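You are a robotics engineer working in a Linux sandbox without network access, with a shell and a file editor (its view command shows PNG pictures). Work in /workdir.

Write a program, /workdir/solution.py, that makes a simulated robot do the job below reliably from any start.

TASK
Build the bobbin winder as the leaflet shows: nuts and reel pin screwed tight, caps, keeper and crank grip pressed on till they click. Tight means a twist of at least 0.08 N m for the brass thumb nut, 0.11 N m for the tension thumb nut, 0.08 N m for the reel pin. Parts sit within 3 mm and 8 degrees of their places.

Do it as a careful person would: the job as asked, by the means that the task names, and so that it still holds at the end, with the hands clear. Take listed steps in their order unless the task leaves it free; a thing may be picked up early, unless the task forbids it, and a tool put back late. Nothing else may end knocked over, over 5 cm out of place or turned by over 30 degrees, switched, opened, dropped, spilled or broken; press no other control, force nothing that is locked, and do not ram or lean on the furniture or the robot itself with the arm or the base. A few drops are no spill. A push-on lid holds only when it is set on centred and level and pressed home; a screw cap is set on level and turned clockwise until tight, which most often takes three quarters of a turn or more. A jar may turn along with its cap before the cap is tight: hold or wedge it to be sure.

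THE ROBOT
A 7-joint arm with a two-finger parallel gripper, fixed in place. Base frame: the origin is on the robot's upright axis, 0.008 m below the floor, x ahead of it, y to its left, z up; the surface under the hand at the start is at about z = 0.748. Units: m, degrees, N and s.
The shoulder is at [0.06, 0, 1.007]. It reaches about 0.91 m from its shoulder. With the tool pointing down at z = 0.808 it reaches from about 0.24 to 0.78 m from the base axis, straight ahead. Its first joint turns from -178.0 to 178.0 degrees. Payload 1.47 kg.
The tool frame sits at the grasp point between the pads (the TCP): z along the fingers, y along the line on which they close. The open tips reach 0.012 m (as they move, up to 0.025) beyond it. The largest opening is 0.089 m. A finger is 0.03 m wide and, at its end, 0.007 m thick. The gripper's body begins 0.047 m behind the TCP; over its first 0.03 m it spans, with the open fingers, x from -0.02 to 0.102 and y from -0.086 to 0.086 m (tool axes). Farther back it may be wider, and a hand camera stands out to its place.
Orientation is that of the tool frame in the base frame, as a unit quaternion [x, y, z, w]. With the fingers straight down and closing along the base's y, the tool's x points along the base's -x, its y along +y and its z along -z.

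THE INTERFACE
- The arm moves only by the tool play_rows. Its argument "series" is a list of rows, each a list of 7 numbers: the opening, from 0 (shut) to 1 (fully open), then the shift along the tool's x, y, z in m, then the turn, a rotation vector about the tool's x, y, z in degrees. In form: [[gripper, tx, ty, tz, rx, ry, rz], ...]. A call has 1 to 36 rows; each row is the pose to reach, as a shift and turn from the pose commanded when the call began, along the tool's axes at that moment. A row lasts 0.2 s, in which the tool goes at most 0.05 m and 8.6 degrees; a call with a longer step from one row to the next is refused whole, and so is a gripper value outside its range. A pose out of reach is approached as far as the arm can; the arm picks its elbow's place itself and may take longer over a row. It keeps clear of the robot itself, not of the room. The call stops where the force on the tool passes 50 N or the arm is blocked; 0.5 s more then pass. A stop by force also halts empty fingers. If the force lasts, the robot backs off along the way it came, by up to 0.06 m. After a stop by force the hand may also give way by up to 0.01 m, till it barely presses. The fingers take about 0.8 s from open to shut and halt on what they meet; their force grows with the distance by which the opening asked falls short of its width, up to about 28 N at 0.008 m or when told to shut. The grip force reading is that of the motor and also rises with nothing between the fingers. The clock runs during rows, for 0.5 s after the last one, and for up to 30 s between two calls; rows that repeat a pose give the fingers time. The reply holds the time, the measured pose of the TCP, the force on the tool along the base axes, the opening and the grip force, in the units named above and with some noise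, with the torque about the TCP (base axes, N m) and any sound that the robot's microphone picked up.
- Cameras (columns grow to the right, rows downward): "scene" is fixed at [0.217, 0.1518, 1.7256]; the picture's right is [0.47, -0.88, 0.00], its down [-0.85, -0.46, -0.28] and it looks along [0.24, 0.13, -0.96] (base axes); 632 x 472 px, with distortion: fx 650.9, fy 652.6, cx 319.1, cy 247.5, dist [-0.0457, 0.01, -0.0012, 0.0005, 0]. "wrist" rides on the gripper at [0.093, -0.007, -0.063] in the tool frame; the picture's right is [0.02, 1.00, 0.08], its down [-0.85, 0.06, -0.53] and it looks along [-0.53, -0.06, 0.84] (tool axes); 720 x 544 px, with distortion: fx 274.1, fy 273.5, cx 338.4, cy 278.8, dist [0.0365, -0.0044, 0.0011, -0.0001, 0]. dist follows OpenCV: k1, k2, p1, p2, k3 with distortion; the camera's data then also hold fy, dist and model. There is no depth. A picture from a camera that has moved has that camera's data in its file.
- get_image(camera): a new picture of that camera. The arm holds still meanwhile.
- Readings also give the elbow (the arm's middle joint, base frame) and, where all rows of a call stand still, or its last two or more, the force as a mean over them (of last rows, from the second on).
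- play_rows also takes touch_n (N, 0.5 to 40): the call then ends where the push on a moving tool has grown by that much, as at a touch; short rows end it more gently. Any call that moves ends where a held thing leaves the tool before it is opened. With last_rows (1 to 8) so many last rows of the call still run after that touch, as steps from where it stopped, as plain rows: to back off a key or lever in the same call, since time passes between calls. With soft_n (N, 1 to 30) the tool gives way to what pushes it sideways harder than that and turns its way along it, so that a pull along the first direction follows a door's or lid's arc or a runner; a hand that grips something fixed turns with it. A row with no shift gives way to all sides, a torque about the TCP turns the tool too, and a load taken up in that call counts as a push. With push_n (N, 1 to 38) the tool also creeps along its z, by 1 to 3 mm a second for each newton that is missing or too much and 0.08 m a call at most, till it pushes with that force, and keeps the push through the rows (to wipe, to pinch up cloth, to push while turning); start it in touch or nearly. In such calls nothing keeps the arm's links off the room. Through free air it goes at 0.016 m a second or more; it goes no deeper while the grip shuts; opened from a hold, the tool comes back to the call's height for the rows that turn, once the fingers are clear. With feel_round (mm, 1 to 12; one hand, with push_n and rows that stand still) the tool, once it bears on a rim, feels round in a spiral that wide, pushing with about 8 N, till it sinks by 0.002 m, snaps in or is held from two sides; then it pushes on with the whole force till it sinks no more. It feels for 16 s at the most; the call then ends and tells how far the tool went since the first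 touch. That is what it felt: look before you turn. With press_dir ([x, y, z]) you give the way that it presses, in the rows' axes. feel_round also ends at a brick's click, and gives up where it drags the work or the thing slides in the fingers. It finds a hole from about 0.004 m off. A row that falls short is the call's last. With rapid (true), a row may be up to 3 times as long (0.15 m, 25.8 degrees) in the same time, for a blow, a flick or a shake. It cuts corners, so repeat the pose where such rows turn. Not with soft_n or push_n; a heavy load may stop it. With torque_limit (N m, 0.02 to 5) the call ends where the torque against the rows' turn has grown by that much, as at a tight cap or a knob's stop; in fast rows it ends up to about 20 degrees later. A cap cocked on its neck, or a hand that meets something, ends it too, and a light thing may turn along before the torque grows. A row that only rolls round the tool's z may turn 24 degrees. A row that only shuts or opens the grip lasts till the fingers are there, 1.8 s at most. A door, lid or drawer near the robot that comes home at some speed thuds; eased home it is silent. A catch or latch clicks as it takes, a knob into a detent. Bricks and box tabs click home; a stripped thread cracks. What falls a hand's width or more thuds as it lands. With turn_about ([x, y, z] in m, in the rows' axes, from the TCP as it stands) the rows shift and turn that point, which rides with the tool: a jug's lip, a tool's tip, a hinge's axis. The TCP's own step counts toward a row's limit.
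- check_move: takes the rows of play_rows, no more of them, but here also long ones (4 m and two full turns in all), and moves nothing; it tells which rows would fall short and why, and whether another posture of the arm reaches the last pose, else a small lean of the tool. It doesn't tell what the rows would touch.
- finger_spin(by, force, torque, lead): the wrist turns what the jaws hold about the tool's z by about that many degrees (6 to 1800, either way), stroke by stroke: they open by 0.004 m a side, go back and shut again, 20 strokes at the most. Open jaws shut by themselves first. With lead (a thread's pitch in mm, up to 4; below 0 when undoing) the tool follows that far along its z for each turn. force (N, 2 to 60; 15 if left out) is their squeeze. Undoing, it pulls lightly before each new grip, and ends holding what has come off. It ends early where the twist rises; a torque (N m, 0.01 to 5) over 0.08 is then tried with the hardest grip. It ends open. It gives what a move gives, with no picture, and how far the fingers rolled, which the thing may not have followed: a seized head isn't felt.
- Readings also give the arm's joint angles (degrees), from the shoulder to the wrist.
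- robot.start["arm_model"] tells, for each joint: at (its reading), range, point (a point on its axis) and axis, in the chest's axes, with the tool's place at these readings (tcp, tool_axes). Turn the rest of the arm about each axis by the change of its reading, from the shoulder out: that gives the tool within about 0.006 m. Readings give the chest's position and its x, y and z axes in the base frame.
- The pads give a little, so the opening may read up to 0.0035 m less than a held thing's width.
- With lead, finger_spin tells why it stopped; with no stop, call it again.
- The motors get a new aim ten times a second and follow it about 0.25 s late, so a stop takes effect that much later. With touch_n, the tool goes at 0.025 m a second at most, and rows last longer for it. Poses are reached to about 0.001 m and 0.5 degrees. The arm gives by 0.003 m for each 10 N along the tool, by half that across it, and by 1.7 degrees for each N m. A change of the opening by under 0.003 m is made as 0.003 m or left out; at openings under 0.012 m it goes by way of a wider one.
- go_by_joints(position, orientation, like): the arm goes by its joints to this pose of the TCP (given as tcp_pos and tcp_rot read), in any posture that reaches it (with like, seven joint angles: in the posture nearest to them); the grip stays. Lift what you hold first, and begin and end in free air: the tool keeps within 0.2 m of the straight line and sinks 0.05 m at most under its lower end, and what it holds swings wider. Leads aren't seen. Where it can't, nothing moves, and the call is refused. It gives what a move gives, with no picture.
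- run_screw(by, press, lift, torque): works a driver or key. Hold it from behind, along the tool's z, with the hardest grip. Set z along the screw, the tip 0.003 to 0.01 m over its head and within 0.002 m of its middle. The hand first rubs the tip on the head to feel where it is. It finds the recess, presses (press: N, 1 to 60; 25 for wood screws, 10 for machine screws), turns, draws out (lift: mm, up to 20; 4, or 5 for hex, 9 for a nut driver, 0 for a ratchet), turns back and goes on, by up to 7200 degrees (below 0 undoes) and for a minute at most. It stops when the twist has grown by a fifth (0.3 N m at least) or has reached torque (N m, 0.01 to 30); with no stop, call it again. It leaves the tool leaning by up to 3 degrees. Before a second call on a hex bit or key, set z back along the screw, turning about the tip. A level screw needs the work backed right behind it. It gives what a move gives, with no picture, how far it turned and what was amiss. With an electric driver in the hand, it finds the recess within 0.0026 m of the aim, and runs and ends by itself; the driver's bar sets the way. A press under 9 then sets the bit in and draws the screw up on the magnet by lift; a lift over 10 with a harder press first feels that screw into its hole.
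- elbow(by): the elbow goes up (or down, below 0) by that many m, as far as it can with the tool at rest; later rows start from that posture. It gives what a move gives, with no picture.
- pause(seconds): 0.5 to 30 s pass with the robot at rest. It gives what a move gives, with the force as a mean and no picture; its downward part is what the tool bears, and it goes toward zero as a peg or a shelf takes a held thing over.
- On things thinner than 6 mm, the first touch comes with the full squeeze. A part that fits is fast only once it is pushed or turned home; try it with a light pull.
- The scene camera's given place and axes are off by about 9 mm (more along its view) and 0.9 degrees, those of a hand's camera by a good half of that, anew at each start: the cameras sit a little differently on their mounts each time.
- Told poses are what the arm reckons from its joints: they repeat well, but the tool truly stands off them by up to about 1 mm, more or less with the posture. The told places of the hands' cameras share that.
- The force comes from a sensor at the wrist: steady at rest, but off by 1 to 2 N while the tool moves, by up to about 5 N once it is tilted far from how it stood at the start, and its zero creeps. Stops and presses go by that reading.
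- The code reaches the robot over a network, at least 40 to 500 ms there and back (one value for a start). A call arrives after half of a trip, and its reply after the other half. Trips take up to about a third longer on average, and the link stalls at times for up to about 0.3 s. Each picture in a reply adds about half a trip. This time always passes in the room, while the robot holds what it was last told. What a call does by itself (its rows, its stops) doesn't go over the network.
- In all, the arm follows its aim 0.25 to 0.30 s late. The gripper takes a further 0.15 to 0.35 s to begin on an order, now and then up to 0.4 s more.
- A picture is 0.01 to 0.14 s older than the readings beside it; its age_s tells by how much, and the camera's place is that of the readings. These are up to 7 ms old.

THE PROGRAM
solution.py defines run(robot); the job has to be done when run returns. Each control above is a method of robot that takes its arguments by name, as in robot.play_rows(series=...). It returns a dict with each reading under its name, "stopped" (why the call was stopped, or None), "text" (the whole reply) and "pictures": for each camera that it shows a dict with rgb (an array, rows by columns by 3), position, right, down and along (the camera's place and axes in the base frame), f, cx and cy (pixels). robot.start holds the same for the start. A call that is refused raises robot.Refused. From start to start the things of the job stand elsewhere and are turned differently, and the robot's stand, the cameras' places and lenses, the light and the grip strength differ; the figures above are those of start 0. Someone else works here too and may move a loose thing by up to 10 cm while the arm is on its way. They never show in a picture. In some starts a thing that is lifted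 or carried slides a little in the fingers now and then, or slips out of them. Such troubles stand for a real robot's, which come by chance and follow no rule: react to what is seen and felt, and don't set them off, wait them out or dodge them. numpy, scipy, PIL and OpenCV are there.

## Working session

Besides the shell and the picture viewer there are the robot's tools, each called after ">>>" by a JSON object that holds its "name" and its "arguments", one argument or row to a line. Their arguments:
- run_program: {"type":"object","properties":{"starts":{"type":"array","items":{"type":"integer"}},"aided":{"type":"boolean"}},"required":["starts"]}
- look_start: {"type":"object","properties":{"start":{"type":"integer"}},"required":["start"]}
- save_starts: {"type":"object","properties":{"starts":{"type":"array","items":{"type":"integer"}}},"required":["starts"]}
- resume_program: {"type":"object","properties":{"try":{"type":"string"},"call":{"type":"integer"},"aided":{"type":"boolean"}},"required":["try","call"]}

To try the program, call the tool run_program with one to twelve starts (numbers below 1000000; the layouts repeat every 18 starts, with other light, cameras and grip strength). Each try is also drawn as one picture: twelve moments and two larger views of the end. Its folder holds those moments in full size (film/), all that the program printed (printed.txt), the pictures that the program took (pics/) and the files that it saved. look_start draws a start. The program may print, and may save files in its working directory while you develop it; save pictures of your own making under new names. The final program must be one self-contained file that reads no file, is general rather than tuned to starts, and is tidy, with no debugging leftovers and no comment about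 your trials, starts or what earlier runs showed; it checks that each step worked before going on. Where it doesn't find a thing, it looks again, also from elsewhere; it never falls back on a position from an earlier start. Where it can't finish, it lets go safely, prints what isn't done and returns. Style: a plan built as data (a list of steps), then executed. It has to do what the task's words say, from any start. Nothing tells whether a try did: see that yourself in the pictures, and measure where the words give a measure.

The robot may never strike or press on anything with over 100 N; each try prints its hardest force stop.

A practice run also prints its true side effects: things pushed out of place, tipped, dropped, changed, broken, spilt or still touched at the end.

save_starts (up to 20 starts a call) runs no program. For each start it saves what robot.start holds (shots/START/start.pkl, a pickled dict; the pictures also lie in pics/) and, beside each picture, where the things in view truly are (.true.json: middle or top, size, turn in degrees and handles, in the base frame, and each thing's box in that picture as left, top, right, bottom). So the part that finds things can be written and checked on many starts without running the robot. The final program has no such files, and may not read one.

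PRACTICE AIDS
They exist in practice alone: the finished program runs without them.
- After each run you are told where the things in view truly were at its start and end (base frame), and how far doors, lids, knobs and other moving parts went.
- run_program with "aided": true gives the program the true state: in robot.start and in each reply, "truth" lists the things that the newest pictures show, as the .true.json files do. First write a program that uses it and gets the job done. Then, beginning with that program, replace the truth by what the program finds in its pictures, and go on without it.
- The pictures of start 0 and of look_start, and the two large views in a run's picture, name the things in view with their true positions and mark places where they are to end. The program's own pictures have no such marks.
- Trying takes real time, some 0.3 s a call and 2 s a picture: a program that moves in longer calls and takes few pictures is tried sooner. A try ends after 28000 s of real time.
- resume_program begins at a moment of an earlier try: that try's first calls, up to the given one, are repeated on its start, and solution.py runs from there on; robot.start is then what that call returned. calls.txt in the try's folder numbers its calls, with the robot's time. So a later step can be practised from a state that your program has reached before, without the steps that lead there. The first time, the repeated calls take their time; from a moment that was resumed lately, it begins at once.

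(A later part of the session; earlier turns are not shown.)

>>> {"name": "run_program", "arguments": {
  "starts": [1803,1847,1833,1854,1845,1891,911,924,975,110],
  "aided": true
}}

```text
start 1803: the program ran to its end; ended at 1563 s after 694 calls; force stops 0; side effects: none; picture: runs/025_start1803/film.png
truly, at the start (base frame, m): winder base middle [0.552, 0.218, 0.762], turned -42.0 degrees; spacer collar middle [0.45, 0.123, 0.74], turned 72.0 degrees; spacer collar middle [0.626, 0.313, 0.74], turned -136.0 degrees; spacer collar middle [0.328, 0.282, 0.746], turned 148.0 degrees; hand wheel middle [0.406, 0.433, 0.755], turned -83.0 degrees; idler wheel middle [0.286, 0.255, 0.749], turned -73.0 degrees; spindle pulley middle [0.391, 0.19, 0.753], turned -11.0 degrees; bobbin middle [0.452, 0.19, 0.742], turned 3.0 degrees; tension disc middle [0.62, 0.05, 0.751], turned -37.0 degrees; tension disc middle [0.67, 0.001, 0.751], turned 125.0 degrees; tension spring middle [0.713, -0.047, 0.743], turned -49.0 degrees; felt washer middle [0.752, 0.087, 0.752], turned -56.0 degrees; thread reel middle [0.684, 0.241, 0.76], turned 146.0 degrees; brass thumb nut middle [0.574, 0.329, 0.742], turned 72.0 degrees; crank grip middle [0.498, 0.101, 0.744], turned 11.0 degrees; idler cap middle [0.444, 0.345, 0.748], turned 3.0 degrees
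truly, at the end (base frame, m): winder base middle [0.552, 0.218, 0.762], turned -42.0 degrees; spacer collar middle [0.558, 0.212, 0.755], turned 56.0 degrees; hand wheel middle [0.498, 0.266, 0.772], turned -42.0 degrees; idler wheel middle [0.537, 0.231, 0.766], turned -125.0 degrees; spindle pulley middle [0.558, 0.212, 0.775], turned -76.0 degrees; bobbin middle [0.558, 0.212, 0.777], turned -13.0 degrees; tension disc middle [0.62, 0.05, 0.751], turned -37.0 degrees; tension disc middle [0.67, 0.001, 0.751], turned 125.0 degrees; tension spring middle [0.713, -0.047, 0.743], turned -49.0 degrees; felt washer middle [0.752, 0.087, 0.752], turned -56.0 degrees; thread reel middle [0.684, 0.241, 0.76], turned 146.0 degrees; brass thumb nut middle [0.498, 0.265, 0.786], turned -76.0 degrees; crank grip middle [0.516, 0.25, 0.782], turned -15.0 degrees; idler cap middle [0.537, 0.231, 0.78], turned 21.0 degrees; bobbin keeper middle [0.566, 0.23, 0.757], turned 38.0 degrees; tension thumb nut middle [0.702, 0.114, 0.748], turned 30.0 degrees
spacer collar: the spacer collar is no longer where it was
brass thumb nut: the held thing left the tool
crank grip: the held thing left the tool
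bobbin keeper: the held thing left the tool
bobbin keeper: the fingers did not close on the bobbin keeper
bobbin keeper: the bobbin keeper did not click
bobbin keeper: the bobbin keeper did not click
bobbin keeper: the hand can't get at the bobbin keeper
bobbin keeper: the hand can't get at the bobbin keeper
bobbin keeper: the hand can't get at the bobbin keeper
bobbin keeper: the hand can't get at the bobbin keeper
bobbin keeper: the hand can't get at the bobbin keeper
bobbin keeper: the hand can't get at the bobbin keeper
Stopped, since the bobbin keeper could not be fitted. Not fitted: bobbin keeper, tension disc, tension disc, tension spring, tension thumb nut, reel pin, felt washer, thread reel, reel cap.

start 1847: the program ran to its end; ended at 2549 s after 1210 calls; force stops 0; side effects: none; picture: runs/025_start1847/film.png
truly, at the start (base frame, m): winder base middle [0.481, 0.235, 0.77], turned -41.0 degrees; spacer collar middle [0.461, 0.375, 0.748], turned 97.0 degrees; spacer collar middle [0.216, 0.391, 0.751], turned -109.0 degrees; spacer collar middle [0.199, 0.266, 0.748], turned 168.0 degrees; hand wheel middle [0.289, 0.225, 0.76], turned 143.0 degrees; idler wheel middle [0.329, 0.143, 0.751], turned -63.0 degrees; spindle pulley middle [0.348, 0.332, 0.766], turned -58.0 degrees; bobbin middle [0.413, 0.09, 0.749], turned 127.0 degrees; tension disc middle [0.538, 0.05, 0.758], turned 146.0 degrees; tension disc middle [0.589, 0.002, 0.758], turned -38.0 degrees; tension spring middle [0.44, 0.126, 0.75], turned -163.0 degrees; felt washer middle [0.669, 0.089, 0.759], turned 155.0 degrees; thread reel middle [0.535, 0.308, 0.768], turned -88.0 degrees; brass thumb nut middle [0.373, 0.186, 0.749], turned -27.0 degrees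; crank grip middle [0.284, 0.32, 0.756], turned -54.0 degrees; idler cap middle [0.595, 0.146, 0.756], turned -34.0 degrees
truly, at the end (base frame, m): winder base middle [0.481, 0.235, 0.77], turned -41.0 degrees; hand wheel middle [0.427, 0.282, 0.779], turned -44.0 degrees; idler wheel middle [0.466, 0.248, 0.773], turned 127.0 degrees; spindle pulley middle [0.488, 0.229, 0.783], turned 173.0 degrees; bobbin middle [0.489, 0.228, 0.785], turned 39.0 degrees; tension disc middle [0.538, 0.05, 0.758], turned 146.0 degrees; tension disc middle [0.589, 0.002, 0.758], turned -38.0 degrees; tension spring middle [0.44, 0.126, 0.75], turned -163.0 degrees; felt washer middle [0.669, 0.089, 0.759], turned 155.0 degrees; thread reel middle [0.535, 0.308, 0.768], turned -88.0 degrees; brass thumb nut middle [0.427, 0.282, 0.793], turned 152.0 degrees; crank grip middle [0.443, 0.266, 0.79], turned -177.0 degrees; idler cap middle [0.466, 0.248, 0.787], turned -7.0 degrees; bobbin keeper middle [0.476, 0.239, 0.785], turned 98.0 degrees; tension thumb nut middle [0.808, 0.171, 0.749], turned 116.0 degrees; reel pin middle [0.656, 0.164, 0.788], turned 17.0 degrees
spindle pulley: the arm stopped short (held up or out of reach)
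idler wheel: the held thing left the tool
bobbin keeper: the held thing left the tool
bobbin keeper: the bobbin keeper did not go onto its post
bobbin keeper: the bobbin keeper did not go onto its post
bobbin keeper: the bobbin keeper did not click
bobbin keeper: the bobbin keeper did not click
bobbin keeper: the bobbin keeper was not found
bobbin keeper: the bobbin keeper was not found
bobbin keeper: the fingers met something on their way to the bobbin keeper
bobbin keeper: the fingers met something on their way to the bobbin keeper
bobbin keeper: the bobbin keeper was not found
Stopped, since the bobbin keeper could not be fitted. Not fitted: bobbin keeper, tension disc, tension disc, tension spring, tension thumb nut, reel pin, felt washer, thread reel, reel cap.

start 1833: the program ran to its end; ended at 2075 s after 1026 calls; force stops 0; side effects: none; picture: runs/025_start1833/film.png
truly, at the start (base frame, m): winder base middle [0.448, -0.083, 0.758], turned -19.0 degrees; spacer collar middle [0.381, 0.093, 0.743], turned -173.0 degrees; spacer collar middle [0.375, 0.121, 0.743], turned -172.0 degrees; spacer collar middle [0.505, 0.207, 0.737], turned 127.0 degrees; hand wheel middle [0.516, 0.134, 0.751], turned 129.0 degrees; idler wheel middle [0.658, 0.179, 0.74], turned 30.0 degrees; spindle pulley middle [0.557, 0.029, 0.749], turned 93.0 degrees; bobbin middle [0.37, -0.191, 0.739], turned 175.0 degrees; tension disc middle [0.389, -0.274, 0.747], turned -95.0 degrees; tension disc middle [0.39, -0.341, 0.747], turned 98.0 degrees; tension spring middle [0.3, -0.066, 0.739], turned -139.0 degrees; felt washer middle [0.504, -0.339, 0.748], turned 99.0 degrees; thread reel middle [0.459, -0.347, 0.762], turned 15.0 degrees;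 brass thumb nut middle [0.56, -0.021, 0.738], turned 176.0 degrees; crank grip middle [0.291, 0.184, 0.74], turned -95.0 degrees; idler cap middle [0.543, -0.187, 0.739], turned 131.0 degrees
truly, at the end (base frame, m): winder base middle [0.444, -0.082, 0.758], turned -20.0 degrees; spacer collar middle [0.452, -0.085, 0.75], turned 105.0 degrees; hand wheel middle [0.38, -0.059, 0.767], turned -20.0 degrees; idler wheel middle [0.426, -0.076, 0.761], turned -100.0 degrees; spindle pulley middle [0.452, -0.085, 0.77], turned 147.0 degrees; bobbin middle [0.452, -0.085, 0.772], turned 144.0 degrees; tension disc middle [0.482, -0.115, 0.756], turned -65.0 degrees; tension disc middle [0.482, -0.115, 0.759], turned 129.0 degrees; tension spring middle [0.482, -0.115, 0.766], turned -131.0 degrees; thread reel middle [0.529, -0.097, 0.791], turned 41.0 degrees; brass thumb nut middle [0.379, -0.059, 0.78], turned 135.0 degrees; crank grip middle [0.401, -0.067, 0.777], turned 145.0 degrees; idler cap middle [0.426, -0.076, 0.774], turned -125.0 degrees; bobbin keeper middle [0.452, -0.085, 0.784], turned 71.0 degrees; tension thumb nut middle [0.482, -0.115, 0.777], turned 40.0 degrees; reel cap middle [0.528, -0.096, 0.821], turned 143.0 degrees
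spacer collar: the held thing left the tool
hand wheel: the held thing left the tool
brass thumb nut: the held thing left the tool
idler cap: the held thing left the tool
bobbin: the held thing left the tool
reel pin: the held thing left the tool
reel pin: the reel pin slipped from the fingers
The bobbin winder is built.

start 1854: the program ran to its end; ended at 1593 s after 854 calls; force stops 0; side effects: none; picture: runs/025_start1854/film.png
truly, at the start (base frame, m): winder base middle [0.467, 0.29, 0.774], turned -34.0 degrees; spacer collar middle [0.394, 0.24, 0.752], turned -127.0 degrees; spacer collar middle [0.491, 0.424, 0.752], turned 7.0 degrees; spacer collar middle [0.485, 0.377, 0.752], turned 163.0 degrees; hand wheel middle [0.348, 0.512, 0.767], turned -33.0 degrees; idler wheel middle [0.379, 0.446, 0.761], turned -25.0 degrees; spindle pulley middle [0.325, 0.232, 0.764], turned 177.0 degrees; bobbin middle [0.322, 0.308, 0.754], turned -35.0 degrees; tension disc middle [0.524, 0.107, 0.763], turned 135.0 degrees; tension disc middle [0.572, 0.056, 0.763], turned -34.0 degrees; tension spring middle [0.46, 0.144, 0.754], turned 15.0 degrees; felt washer middle [0.661, 0.137, 0.763], turned -36.0 degrees; thread reel middle [0.564, 0.326, 0.772], turned -66.0 degrees; brass thumb nut middle [0.444, 0.605, 0.753], turned -54.0 degrees; crank grip middle [0.614, 0.28, 0.755], turned 136.0 degrees; idler cap middle [0.261, 0.319, 0.76], turned 96.0 degrees
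truly, at the end (base frame, m): winder base middle [0.467, 0.29, 0.774], turned -34.0 degrees; hand wheel middle [0.408, 0.331, 0.784], turned -35.0 degrees; idler wheel middle [0.451, 0.302, 0.777], turned -4.0 degrees; spindle pulley middle [0.475, 0.285, 0.787], turned -180.0 degrees; tension disc middle [0.524, 0.107, 0.763], turned 135.0 degrees; tension disc middle [0.572, 0.056, 0.763], turned -34.0 degrees; tension spring middle [0.46, 0.144, 0.754], turned 15.0 degrees; felt washer middle [0.661, 0.137, 0.763], turned -36.0 degrees; thread reel middle [0.564, 0.326, 0.772], turned -66.0 degrees; crank grip middle [0.614, 0.28, 0.755], turned 136.0 degrees; idler cap middle [0.459, 0.29, 0.788], turned -71.0 degrees; bobbin keeper middle [0.347, 0.193, 0.754], turned 95.0 degrees; tension thumb nut middle [0.42, 0.205, 0.753], turned 103.0 degrees; reel pin middle [0.662, 0.233, 0.794], turned -48.0 degrees; reel cap middle [0.397, 0.116, 0.754], turned -19.0 degrees; winder parts board middle [0.596, 0.125, 0.757], turned -48.0 degrees
idler cap: the held thing left the tool
idler cap: the fingers did not close on the idler cap
idler cap: the idler cap did not click
idler cap: the idler cap was not found
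idler cap: the idler cap was not found
idler cap: the idler cap was not found
idler cap: the idler cap was not found
idler cap: the idler cap was not found
idler cap: the idler cap was not found
idler cap: the idler cap was not found
Stopped, since the idler cap could not be fitted. Not fitted: idler cap, crank grip, bobbin, bobbin keeper, tension disc, tension disc, tension spring, tension thumb nut, reel pin, felt washer, thread reel, reel cap.

start 1845: the program ran to its end; ended at 1604 s after 774 calls; force stops 0; side effects: none; picture: runs/025_start1845/film.png
truly, at the start (base frame, m): winder base middle [0.45, 0.29, 0.769], turned -49.0 degrees; spacer collar middle [0.42, 0.092, 0.748], turned 120.0 degrees; spacer collar middle [0.302, 0.239, 0.748], turned -93.0 degrees; spacer collar middle [0.509, 0.355, 0.748], turned 154.0 degrees; hand wheel middle [0.322, 0.473, 0.762], turned -100.0 degrees; idler wheel middle [0.261, 0.396, 0.757], turned 99.0 degrees; spindle pulley middle [0.224, 0.469, 0.76], turned 63.0 degrees; bobbin middle [0.748, 0.196, 0.75], turned 68.0 degrees; tension disc middle [0.523, 0.067, 0.758], turned 130.0 degrees; tension disc middle [0.572, 0.027, 0.758], turned -22.0 degrees; tension spring middle [0.319, 0.203, 0.75], turned 143.0 degrees; felt washer middle [0.641, 0.112, 0.759], turned 152.0 degrees; thread reel middle [0.607, 0.152, 0.772], turned 120.0 degrees; brass thumb nut middle [0.13, 0.316, 0.755], turned -175.0 degrees; crank grip middle [0.22, 0.379, 0.757], turned -71.0 degrees; idler cap middle [0.226, 0.416, 0.756], turned 175.0 degrees
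truly, at the end (base frame, m): winder base middle [0.447, 0.288, 0.769], turned -47.0 degrees; hand wheel middle [0.402, 0.336, 0.777], turned -48.0 degrees; idler wheel middle [0.435, 0.301, 0.772], turned 42.0 degrees; spindle pulley middle [0.453, 0.282, 0.78], turned 82.0 degrees; bobbin middle [0.453, 0.282, 0.782], turned 83.0 degrees; tension disc middle [0.438, 0.224, 0.746], turned 176.0 degrees; tension disc middle [0.572, 0.027, 0.758], turned -22.0 degrees; tension spring middle [0.319, 0.203, 0.75], turned 143.0 degrees; felt washer middle [0.641, 0.112, 0.759], turned 152.0 degrees; thread reel middle [0.607, 0.152, 0.772], turned 120.0 degrees; brass thumb nut middle [0.402, 0.336, 0.79], turned 175.0 degrees; crank grip middle [0.417, 0.32, 0.787], turned -23.0 degrees; idler cap middle [0.435, 0.301, 0.784], turned -130.0 degrees; bobbin keeper middle [0.453, 0.282, 0.794], turned -171.0 degrees; tension thumb nut middle [0.361, 0.247, 0.75], turned 18.0 degrees; reel pin middle [0.627, 0.2, 0.787], turned -38.0 degrees
spacer collar: the held thing left the tool
spindle pulley: the held thing left the tool
crank grip: the held thing left the tool
tension disc: the held thing left the tool
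tension disc: the fingers did not close on the tension disc
tension disc: the fingers did not close on the tension disc
tension disc: the fingers did not close on the tension disc
tension disc: the fingers did not close on the tension disc
tension disc: the fingers did not close on the tension disc
tension disc: the fingers did not close on the tension disc
tension disc: the fingers did not close on the tension disc
tension disc: the fingers did not close on the tension disc
tension disc: the fingers did not close on the tension disc
Stopped, since the tension disc could not be fitted. Not fitted: tension disc, tension disc, tension spring, tension thumb nut, reel pin, felt washer, thread reel, reel cap.

start 1891: the program ran to its end; ended at 2952 s after 1579 calls; force stops 0; side effects: none; picture: runs/025_start1891/film.png
truly, at the start (base frame, m): winder base middle [0.498, 0.259, 0.765], turned -140.0 degrees; spacer collar middle [0.252, 0.285, 0.743], turned -22.0 degrees; spacer collar middle [0.362, 0.294, 0.743], turned 131.0 degrees; spacer collar middle [0.484, 0.121, 0.743], turned 52.0 degrees; hand wheel middle [0.434, 0.396, 0.758], turned -81.0 degrees; idler wheel middle [0.275, 0.414, 0.752], turned 160.0 degrees; spindle pulley middle [0.351, 0.247, 0.755], turned -135.0 degrees; bobbin middle [0.595, 0.231, 0.745], turned -96.0 degrees; tension disc middle [0.582, 0.117, 0.754], turned 140.0 degrees; tension disc middle [0.632, 0.068, 0.754], turned 147.0 degrees; tension spring middle [0.626, 0.34, 0.745], turned -24.0 degrees; felt washer middle [0.715, 0.153, 0.754], turned -27.0 degrees; thread reel middle [0.653, 0.294, 0.763], turned 38.0 degrees; brass thumb nut middle [0.541, 0.427, 0.745], turned -110.0 degrees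; crank grip middle [0.416, 0.441, 0.752], turned 48.0 degrees; idler cap middle [0.493, 0.596, 0.745], turned 120.0 degrees
truly, at the end (base frame, m): winder base middle [0.497, 0.259, 0.765], turned -140.0 degrees; hand wheel middle [0.553, 0.305, 0.775], turned -141.0 degrees; idler wheel middle [0.513, 0.271, 0.769], turned -175.0 degrees; spindle pulley middle [0.491, 0.253, 0.778], turned -166.0 degrees; bobbin middle [0.491, 0.254, 0.78], turned 8.0 degrees; tension disc middle [0.447, 0.242, 0.763], turned 39.0 degrees; tension disc middle [0.467, 0.287, 0.755], turned 175.0 degrees; tension spring middle [0.465, 0.246, 0.76], turned -69.0 degrees; felt washer middle [0.715, 0.154, 0.754], turned -27.0 degrees; thread reel middle [0.653, 0.294, 0.763], turned 38.0 degrees; brass thumb nut middle [0.553, 0.305, 0.788], turned 36.0 degrees; crank grip middle [0.534, 0.29, 0.785], turned -52.0 degrees; idler cap middle [0.513, 0.272, 0.782], turned 2.0 degrees; bobbin keeper middle [0.491, 0.253, 0.792], turned 49.0 degrees; tension thumb nut middle [0.475, 0.252, 0.764], turned 103.0 degrees; reel pin middle [0.711, 0.249, 0.785], turned -44.0 degrees
spacer collar: the held thing left the tool
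spacer collar: the held thing left the tool
idler wheel: the held thing left the tool
bobbin: the held thing left the tool
tension disc: the base is no longer where it was
tension spring: the held thing left the tool
tension spring: the tension spring is not seen on its seat
tension spring: the tension spring is no longer where it was
tension thumb nut: the tension thumb nut was lost while it was turned
tension thumb nut: the tension thumb nut was not found
tension thumb nut: the tension thumb nut was not found
tension thumb nut: the tension thumb nut was not found
tension thumb nut: the tension thumb nut was not found
tension thumb nut: the tension thumb nut was not found
tension thumb nut: the tension thumb nut was not found
tension thumb nut: the tension thumb nut was not found
tension thumb nut: the tension thumb nut was not found
tension thumb nut: the tension thumb nut was not found
Stopped, since the tension thumb nut could not be fitted. Not fitted: tension thumb nut, reel pin, felt washer, thread reel, reel cap.

start 911: the program ran to its end; ended at 1762 s after 878 calls; force stops 0; side effects: none; picture: runs/025_start911/film.png
truly, at the start (base frame, m): winder base middle [0.481, 0.236, 0.77], turned -41.0 degrees; spacer collar middle [0.461, 0.375, 0.748], turned 97.0 degrees; spacer collar middle [0.216, 0.391, 0.751], turned -109.0 degrees; spacer collar middle [0.199, 0.266, 0.748], turned 168.0 degrees; hand wheel middle [0.289, 0.225, 0.76], turned 143.0 degrees; idler wheel middle [0.329, 0.143, 0.751], turned -63.0 degrees; spindle pulley middle [0.348, 0.332, 0.766], turned -58.0 degrees; bobbin middle [0.413, 0.09, 0.749], turned 127.0 degrees; tension disc middle [0.538, 0.05, 0.758], turned 146.0 degrees; tension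 disc middle [0.589, 0.002, 0.758], turned -38.0 degrees; tension spring middle [0.44, 0.126, 0.75], turned -163.0 degrees; felt washer middle [0.669, 0.089, 0.759], turned 155.0 degrees; thread reel middle [0.534, 0.308, 0.768], turned -88.0 degrees; brass thumb nut middle [0.373, 0.186, 0.749], turned -27.0 degrees; crank grip middle [0.284, 0.32, 0.756], turned -54.0 degrees; idler cap middle [0.595, 0.146, 0.756], turned -34.0 degrees
truly, at the end (base frame, m): winder base middle [0.481, 0.236, 0.77], turned -41.0 degrees; hand wheel middle [0.427, 0.283, 0.779], turned -40.0 degrees; idler wheel middle [0.466, 0.249, 0.773], turned -16.0 degrees; spindle pulley middle [0.488, 0.23, 0.782], turned -82.0 degrees; bobbin middle [0.413, 0.09, 0.749], turned 127.0 degrees; tension disc middle [0.538, 0.05, 0.758], turned 146.0 degrees; tension disc middle [0.589, 0.002, 0.758], turned -38.0 degrees; tension spring middle [0.44, 0.126, 0.75], turned -163.0 degrees; felt washer middle [0.67, 0.09, 0.759], turned 155.0 degrees; thread reel middle [0.534, 0.308, 0.768], turned -88.0 degrees; brass thumb nut middle [0.427, 0.283, 0.793], turned 179.0 degrees; crank grip middle [0.286, 0.318, 0.756], turned -48.0 degrees; idler cap middle [0.476, 0.24, 0.783], turned 31.0 degrees; bobbin keeper middle [0.303, 0.387, 0.756], turned 15.0 degrees; tension thumb nut middle [0.808, 0.172, 0.749], turned 116.0 degrees; reel pin middle [0.657, 0.164, 0.788], turned 17.0 degrees
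hand wheel: the held thing left the tool
idler cap: the held thing left the tool
idler cap: the idler cap did not click
idler cap: the idler cap did not click
idler cap: the idler cap was not found
idler cap: the idler cap did not click
idler cap: the idler cap did not click
idler cap: the idler cap was not found
idler cap: the idler cap was not found
idler cap: the idler cap was not found
idler cap: the idler cap did not click
Stopped, since the idler cap could not be fitted. Not fitted: idler cap, crank grip, bobbin, bobbin keeper, tension disc, tension disc, tension spring, tension thumb nut, reel pin, felt washer, thread reel, reel cap.

start 924: the program ran to its end; ended at 1987 s after 1003 calls; force stops 0; side effects: bw grip on the floor; picture: runs/025_start924/film.png
truly, at the start (base frame, m): winder base middle [0.494, 0.296, 0.757], turned -47.0 degrees; spacer collar middle [0.595, 0.086, 0.742], turned 142.0 degrees; spacer collar middle [0.497, 0.441, 0.735], turned 12.0 degrees; spacer collar middle [0.274, 0.252, 0.741], turned 17.0 degrees; hand wheel middle [0.35, 0.487, 0.751], turned 143.0 degrees; idler wheel middle [0.358, 0.275, 0.738], turned -45.0 degrees; spindle pulley middle [0.494, 0.135, 0.748], turned 32.0 degrees; bobbin middle [0.804, 0.242, 0.737], turned 53.0 degrees; tension disc middle [0.571, 0.108, 0.746], turned -35.0 degrees; tension disc middle [0.628, 0.068, 0.746], turned 154.0 degrees; tension spring middle [0.236, 0.338, 0.743], turned -52.0 degrees; felt washer middle [0.694, 0.167, 0.747], turned -26.0 degrees; thread reel middle [0.429, 0.223, 0.755], turned 133.0 degrees; brass thumb nut middle [0.59, 0.325, 0.737], turned -14.0 degrees; crank grip middle [0.404, 0.597, 0.738], turned -139.0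 degrees; idler cap middle [0.303, 0.424, 0.743], turned -121.0 degrees
truly, at the end (base frame, m): winder base middle [0.494, 0.296, 0.757], turned -47.0 degrees; spindle pulley middle [0.5, 0.289, 0.77], turned 47.0 degrees; tension disc middle [0.571, 0.108, 0.746], turned -35.0 degrees; tension disc middle [0.628, 0.068, 0.746], turned 154.0 degrees; tension spring middle [0.236, 0.338, 0.743], turned -52.0 degrees; felt washer middle [0.694, 0.167, 0.747], turned -26.0 degrees; thread reel middle [0.429, 0.223, 0.755], turned 133.0 degrees; bobbin keeper middle [0.535, 0.064, 0.744], turned 15.0 degrees; tension thumb nut middle [0.655, 0.215, 0.743], turned 122.0 degrees; reel pin middle [0.674, 0.26, 0.777], turned -34.0 degrees; winder parts board middle [0.308, 0.406, 0.734], turned -35.0 degrees; winder leaflet middle [0.612, 0.47, 0.865], turned -38.0 degrees
crank grip: the held thing left the tool
crank grip: the crank grip was not found
crank grip: the crank grip was not found
crank grip: the crank grip was not found
crank grip: the crank grip was not found
crank grip: the crank grip was not found
crank grip: the crank grip was not found
crank grip: the crank grip was not found
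crank grip: the crank grip was not found
crank grip: the crank grip was not found
Stopped, since the crank grip could not be fitted. Not fitted: crank grip, bobbin, bobbin keeper, tension disc, tension disc, tension spring, tension thumb nut, reel pin, felt washer, thread reel, reel cap.

start 975: the program ran to its end; ended at 2050 s after 920 calls; force stops 1, the hardest at 50 N; side effects: none; picture: runs/025_start975/film.png
truly, at the start (base frame, m): winder base middle [0.552, 0.218, 0.762], turned -42.0 degrees; spacer collar middle [0.45, 0.123, 0.74], turned 72.0 degrees; spacer collar middle [0.626, 0.313, 0.74], turned -136.0 degrees; spacer collar middle [0.328, 0.282, 0.746], turned 148.0 degrees; hand wheel middle [0.406, 0.433, 0.755], turned -83.0 degrees; idler wheel middle [0.286, 0.255, 0.749], turned -73.0 degrees; spindle pulley middle [0.391, 0.19, 0.753], turned -11.0 degrees; bobbin middle [0.452, 0.19, 0.742], turned 3.0 degrees; tension disc middle [0.62, 0.05, 0.751], turned -37.0 degrees; tension disc middle [0.67, 0.001, 0.751], turned 125.0 degrees; tension spring middle [0.713, -0.047, 0.743], turned -49.0 degrees; felt washer middle [0.752, 0.087, 0.752], turned -56.0 degrees; thread reel middle [0.684, 0.241, 0.76], turned 146.0 degrees; brass thumb nut middle [0.574, 0.329, 0.742], turned 72.0 degrees; crank grip middle [0.498, 0.101, 0.744], turned 11.0 degrees; idler cap middle [0.444, 0.345, 0.748], turned 3.0 degrees
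truly, at the end (base frame, m): winder base middle [0.552, 0.218, 0.762], turned -42.0 degrees; hand wheel middle [0.498, 0.265, 0.772], turned -43.0 degrees; idler wheel middle [0.537, 0.231, 0.766], turned 81.0 degrees; spindle pulley middle [0.558, 0.212, 0.775], turned -127.0 degrees; bobbin middle [0.558, 0.212, 0.777], turned 33.0 degrees; tension disc middle [0.576, 0.171, 0.76], turned -23.0 degrees; tension disc middle [0.576, 0.172, 0.763], turned -168.0 degrees; tension spring middle [0.576, 0.171, 0.771], turned 6.0 degrees; felt washer middle [0.753, 0.087, 0.752], turned -56.0 degrees; thread reel middle [0.684, 0.241, 0.76], turned 146.0 degrees; brass thumb nut middle [0.498, 0.265, 0.786], turned -149.0 degrees; crank grip middle [0.515, 0.249, 0.782], turned -115.0 degrees; idler cap middle [0.537, 0.231, 0.78], turned -3.0 degrees; bobbin keeper middle [0.558, 0.212, 0.79], turned -35.0 degrees; tension thumb nut middle [0.576, 0.171, 0.783], turned -170.0 degrees; reel pin middle [0.483, 0.189, 0.743], turned 27.0 degrees
missing ['crank grip']
spindle pulley: the held thing left the tool
idler wheel: the held thing left the tool
idler wheel: the fingers met something on their way to the idler wheel
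idler wheel: the fingers met something on their way to the idler wheel
tension disc: the held thing left the tool
tension disc: the fingers did not close on the tension disc
tension spring: the held thing left the tool
reel pin: the held thing left the tool
reel pin: the arm stopped short (held up or out of reach)
reel pin: the arm stopped short (held up or out of reach)
reel pin: the arm stopped short (held up or out of reach)
reel pin: the arm stopped short (held up or out of reach)
reel pin: the arm stopped short (held up or out of reach)
reel pin: the arm stopped short (held up or out of reach)
reel pin: the arm stopped short (held up or out of reach)
reel pin: the reel pin did not go onto its post
reel pin: the arm stopped short (stopped in row 14: the held thing left the tool; the commanded pose is now the measured one)
Stopped, since the reel pin could not be fitted. Not fitted: reel pin, felt washer, thread reel, reel cap.

start 110: the program ran to its end; ended at 1539 s after 779 calls; force stops 0; side effects: none; picture: runs/025_start110/film.png
truly, at the start (base frame, m): winder base middle [0.396, -0.285, 0.761], turned -95.0 degrees; spacer collar middle [0.313, -0.179, 0.74], turned 142.0 degrees; spacer collar middle [0.336, -0.145, 0.74], turned 101.0 degrees; spacer collar middle [0.26, -0.004, 0.743], turned -35.0 degrees; hand wheel middle [0.506, -0.029, 0.755], turned 101.0 degrees; idler wheel middle [0.49, -0.22, 0.743], turned -19.0 degrees; spindle pulley middle [0.317, -0.24, 0.751], turned 95.0 degrees; bobbin middle [0.269, -0.3, 0.742], turned 24.0 degrees; tension disc middle [0.288, -0.462, 0.75], turned -112.0 degrees; tension disc middle [0.286, -0.529, 0.75], turned -88.0 degrees; tension spring middle [0.304, -0.367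, 0.742], turned 66.0 degrees; felt washer middle [0.399, -0.532, 0.75], turned 69.0 degrees; thread reel middle [0.229, -0.347, 0.759], turned 69.0 degrees; brass thumb nut middle [0.477, -0.38, 0.741], turned -114.0 degrees; crank grip middle [0.237, -0.244, 0.743], turned -87.0 degrees; idler cap middle [0.221, -0.025, 0.742], turned -54.0 degrees
truly, at the end (base frame, m): winder base middle [0.396, -0.286, 0.761], turned -95.0 degrees; spacer collar middle [0.395, -0.294, 0.753], turned -117.0 degrees; hand wheel middle [0.402, -0.217, 0.77], turned -97.0 degrees; idler wheel middle [0.398, -0.267, 0.764], turned -14.0 degrees; spindle pulley middle [0.396, -0.294, 0.773], turned 99.0 degrees; bobbin middle [0.396, -0.294, 0.775], turned 92.0 degrees; tension disc middle [0.374, -0.331, 0.759], turned -75.0 degrees; tension disc middle [0.374, -0.331, 0.762], turned -47.0 degrees; tension spring middle [0.373, -0.331, 0.769], turned 102.0 degrees; thread reel middle [0.404, -0.371, 0.794], turned 96.0 degrees; brass thumb nut middle [0.402, -0.217, 0.783], turned 122.0 degrees; crank grip middle [0.399, -0.24, 0.78], turned 140.0 degrees; idler cap middle [0.398, -0.267, 0.777], turned -108.0 degrees; bobbin keeper middle [0.396, -0.294, 0.787], turned -160.0 degrees; tension thumb nut middle [0.375, -0.331, 0.78], turned -23.0 degrees; reel cap middle [0.405, -0.371, 0.824], turned -44.0 degrees
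hand wheel: the arm stopped short (stopped in row 5: the held thing left the tool; the commanded pose is now the measured one)
reel cap: the reel cap slipped from the fingers
The bobbin winder is built.
```

```bash
cd /workdir; cat ev.sh sm.sh; cat src/d_shape.py | sed -n 1,135p
```

```text
#!/bin/bash
# ev.sh RUN PATTERN BEFORE AFTER [max] : compact log round a match
grep -m${5:-1} -B$3 -A$4 -- "$2" /workdir/runs/$1/log.txt | sed -E "s/play_rows \{'series': //; s/joints allow a turn[^]]*]//; s/, /,/g; s/mean force[^]]*]//; s/\b0\.([0-9])/.\1/g; s/press_dir[^]]*]//; s/ T \[[^]]*\]//; s/stops so far.*N//; s/ r[0-9]+ / /; s/\(([0-9]+),\[[^]]*\]\)/\1/; s/the commanded pose.*//; s/the force on the tool changed by as much as was asked/TOUCH/; s/'//g; s/ +/ /g; s/([0-9]\.[0-9]{4})[0-9]+/\1/g" | cut -c1-${W:-170}
#!/bin/bash
# summary: sm.sh 018_start12
awk '/^[0-9]+ t/{n=$1;t=$2;r=$3} /^# found/{next} /^# STEP/{printf "\n%s %s %s %s |",n,t,r,substr($0,8);next} /^#/{printf " %s;",substr($0,3)} END{print ""}' /workdir/runs/$1/log.txt | sed -E 's/([0-9]\.[0-9][0-9])[0-9]+/\1/g; s/ +/ /g; s/\b0\.([0-9])/.\1/g; s/take [a-z ]+ 0 \[\] hold/take/g; s/\[ /[/g; s/ \]/]/g'


class Shape:
    """A turned part: its section as (radius, height, finish) in mm, from its underside outward, up and over the top."""

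    def __init__(self, *section):
        self.corners = np.array([row[:2] for row in section], float)
        self.finishes = [row[2] for row in section[1:]]
        self.sides = np.diff(self.corners, axis=0)
        self.normals = unit(self.sides[:, ::-1] * [1, -1])
        self.radius, self.height = self.corners.max(0)

    @cached_property
    def hull(self):
        """Points all over the surface, about 3 mm apart."""
        rings = np.vstack([corner + np.outer(np.arange(0, 1, 3.5 / max(np.hypot(*side), 3.5)), side)
                           for corner, side in zip(self.corners, self.sides)])
        return np.array([r * level(a) + z * UP for r, z in rings for a in np.linspace(0, 360, int(2 * r) + 3)[1:]])

    def hits(self, starts, directions):
        """For each ray and each face, the distance at which it meets the face (infinite if it doesn't)."""
        p, v = starts[:, None], directions[:, None]
        outward, upward = self.normals.T
        gap = (self.normals * self.corners[:-1]).sum(1) - upward * p[..., 2]
        slope = upward * v[..., 2]
        a = outward ** 2 * (v[..., :2] ** 2).sum(-1) - slope ** 2
        b = outward ** 2 * (p * v)[..., :2].sum(-1) + gap * slope
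        c = outward ** 2 * (p[..., :2] ** 2).sum(-1) - gap ** 2
        root = np.sqrt(np.maximum(b * b - a * c, 0))
        t = np.stack([-b - root, -b + root]) / np.where(np.abs(a) < 1e-12, 1e-12, a)
        r = np.hypot(p[..., 0] + t * v[..., 0], p[..., 1] + t * v[..., 1]) - self.corners[:-1, 0]
        z = p[..., 2] + t * v[..., 2] - self.corners[:-1, 1]
        along = (r * self.sides[:, 0] + z * self.sides[:, 1]) / (self.sides ** 2).sum(1)
        met = (np.abs(r * outward + z * upward) < 1e-3) & (along >= 0) & (along <= 1) & (t > 0.3)
        return np.where(met, t, np.inf).min(0)

    def in_sight(self, points, eye):
        return np.isinf(self.hits(points, unit(eye - points))).all(1)

    def edges(self, eye):
        """Points and directions of the edges seen from an eye in the plane y = 0."""
        counts = np.clip(4 * self.corners[1:-1, 0], 8, 56).astype(int)
        k = np.repeat(np.arange(1, len(self.corners) - 1), counts)
        angle = np.concatenate([(np.arange(n) + 0.5) * 2 * np.pi / n for n in counts])
        r, z = self.corners[k].T
        toward = np.column_stack([eye[0] * np.cos(angle) - r, eye[2] - z])
        before, after = (self.normals[k - 1] * toward).sum(1) > 0, (self.normals[k] * toward).sum(1) > 0
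        finishes = np.array(self.finishes)
        sharp = ((self.normals[k - 1] * self.normals[k]).sum(1) < 0.6) | (finishes[k - 1] != finishes[k])
        drawn = (before != after) | (before & sharp)
        points = [np.column_stack([r * np.cos(angle), r * np.sin(angle), z])[drawn]]
        tangents = [np.column_stack([-np.sin(angle), np.cos(angle), 0 * z])[drawn]]
        for corner, side, (outward, upward) in zip(self.corners, self.sides, self.normals):
            cosine = (corner[0] - upward * (eye[2] - corner[1]) / max(outward, 0.1)) / max(eye[0], 1e-6)
            if outward > 0.9 and abs(cosine) < 1 and side[1] > 2.5:
                n = int(np.clip(side[1] * eye[0] / np.linalg.norm(eye) / 1.3, 1, 24))
                r, z = (corner + side * ((np.arange(n) + 0.5) / n)[:, None]).T
                for sine in np.sqrt(1 - cosine ** 2) * np.array([-1, 1]):
                    points.append(np.column_stack([r * cosine, r * sine, z]))
                    tangents.append(np.tile(unit([side[0] * cosine, side[0] * sine, side[1]]), (n, 1)))
        points, tangents = np.vstack(points), np.vstack(tangents)
        seen = self.in_sight(points, eye)
        return points[seen], tangents[seen]

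    def faces(self, eye):
        """Points spread evenly over what is seen from the eye, and the face that each lies on."""
        middle = np.array([0, 0, self.height / 2])
        toward = unit(eye - middle)
        rise = np.array([-toward[2], 0, toward[0]])
        half = self.radius * abs(toward[2]) + self.height / 2 * toward[0]
        pitch = np.sqrt(half * self.radius) / 6
        a, b = np.meshgrid(np.arange(pitch / 2 - half, half, pitch), np.arange(pitch / 2 - self.radius, self.radius, pitch))
        rays = unit(middle + np.outer(a, rise) + np.outer(b, [0, 1, 0]) - eye)
        distances = self.hits(np.tile(eye, (len(rays), 1)), rays)
        met = np.isfinite(distances).any(1)
        return eye + rays[met] * distances[met].min(1)[:, None], distances[met].argmin(1)


def ring(bore, radius, height, finish):
    return Shape((bore, 2), (bore, 0, "bore"), (radius, 0, finish), (radius, height, finish), (bore, height, finish),
                 (bore, 2, "bore"))


def cap(bore, radius, height, chamfer, finish):
    return Shape((0, 7), (bore, 7, "bore"), (bore, 0, "bore"), (radius, 0, finish), (radius, height - 1.1 * chamfer, finish),
                 (radius - chamfer, height, finish), (0, height, finish))


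def post(radius, height):
    return Shape((0, 0), (radius, 0, "grey"), (radius, height - 1.7, "grey"), (radius - 0.9, height, "grey"), (0, height, "grey"))


SHAPES = {
    "spacer collar": ring(3.15, 7, 7.9, "white"),
    "spindle pulley": Shape((0, 9), (3.1, 9, "bore"), (3.1, 0, "bore"), (8.9, 0, "brass"), (8.9, 11.8, "brass"),
                            (2.75, 11.8, "brass"), (2.75, 30.3, "chrome"), (1.9, 32, "steel"), (0, 32, "steel")),
    "idler wheel": Shape((3.1, 2), (3.1, 0, "bore"), (13, 0, "steel"), (17, 0, "orange"), (18, 1.8, "orange"),
                         (18, 8.1, "orange"), (17, 9.9, "orange"), (13, 9.9, "orange"), (7, 9.9, "steel"),
                         (7, 14, "steel"), (3.1, 14, "steel"), (3.1, 2, "bore")),
    "hand wheel": Shape((3.1, 2), (3.1, 0, "bore"), (31.9, 0, "chrome"), (31.9, 8.7, "chrome"), (30.7, 10, "steel"),
                        (29.4, 10, "steel"), (9, 10, "green"), (9, 19.6, "chrome"), (3.1, 19.6, "steel"), (3.1, 2, "bore")),
    "idler cap": cap(3, 7, 12, 1.5, "red"),
    "brass thumb nut": ring(3, 8.9, 10.7, "brass"),
    "crank grip": Shape((0, 16), (2.6, 16, "bore"), (2.6, 0, "bore"), (7, 0, "wood"), (7, 16, "wood"),
                        (7, 23.6, "solid wood"), (5.2, 25.7, "solid wood"), (0, 25.7, "solid wood")),
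    "bobbin": Shape((3, 2), (3, 0, "bore"), (10.2, 0, "steel"), (10.2, 0.8, "steel"), (8.6, 0.8, "steel"),
                    (8.6, 10.9, "purple"), (10.2, 10.9, "steel"), (10.2, 11.7, "steel"), (3, 11.7, "steel"), (3, 2, "bore")),
    "bobbin keeper": cap(2.8, 6.5, 13, 1.3, "white"),
    "tension disc": Shape((3.2, 1), (3.2, 0, "chrome"), (6, 0, "steel"), (12, 1.4, "steel"), (6, 3, "steel"),
                          (3.2, 3, "steel"), (3.2, 1, "chrome")),
    "tension spring": ring(4.8, 6.3, 11.8, "steel"),
    "tension thumb nut": ring(3.1, 10.95, 11, "black"),
    "reel pin": Shape((0, 0), (2.9, 0, "steel"), (2.9, 6.5, "steel"), (7.9, 6.5, "steel"), (7.9, 16.4, "chrome"),
                      (3, 16.4, "steel"), (3, 74.7, "chrome"), (2.1, 76.4, "steel"), (0, 76.4, "steel")),
    "felt washer": Shape((3.1, 2), (3.1, 0, "chrome"), (13.9, 0, "red"), (13.9, 3.9, "red"), (3.1, 3.9, "red"),
                         (3.1, 2, "chrome")),
    "thread reel": Shape((3.4, 2), (3.4, 0, "bore"), (16, 0, "white"), (16, 2.5, "white"), (15, 2.5, "white"),
                         (15, 44.4, "purple"), (16, 44.4, "white"), (16, 46.8, "white"), (3.4, 46.8, "white"),
                         (3.4, 2, "bore")),
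    "reel cap": cap(3, 10, 12, 1.3, "blue"),
    "pin holder": ring(3.3, 9.3, 7.5, "wood"),
    "wheel post": post(3, 37),
    "idler post": post(3, 30.3),
    "spindle post": post(3, 16.8),
    "tension post": Shape((0, 0), (8, 0, "black"), (8, 7.7, "black"), (2.9, 7.7, "black"), (2.9, 33.6, "steel"),
                          (1.9, 35.5, "steel"), (0, 35.5, "steel")),
    "reel boss": ring(3.1, 9, 7.5, "black"),
    "crank pin": post(2.4, 15.9),
}
# Where each part is held: its radius there, and the heights between which the pads should cover it.
# The reel pin is held by its shaft if it has fallen over.
BANDS = {"spacer collar": (7, 1.8, 7.9), "spindle pulley": (8.9, 2.5, 11.8), "idler wheel": (18, 1.8, 8.1),
         "hand wheel": (31.9, 1.8, 8.7), "idler cap": (7, 2.5, 10.4), "brass thumb nut": (8.9, 2.2, 10.7),
         "crank grip": (7, 6, 23.6), "bobbin": (10.2, 1.6, 11.7), "bobbin keeper": (6.5, 2.5, 11.5),
         "tension disc": (12, -1.2, 2.5), "tension spring": (6.3, 2, 11.8), "tension thumb nut": (10.95, 2, 11),
```

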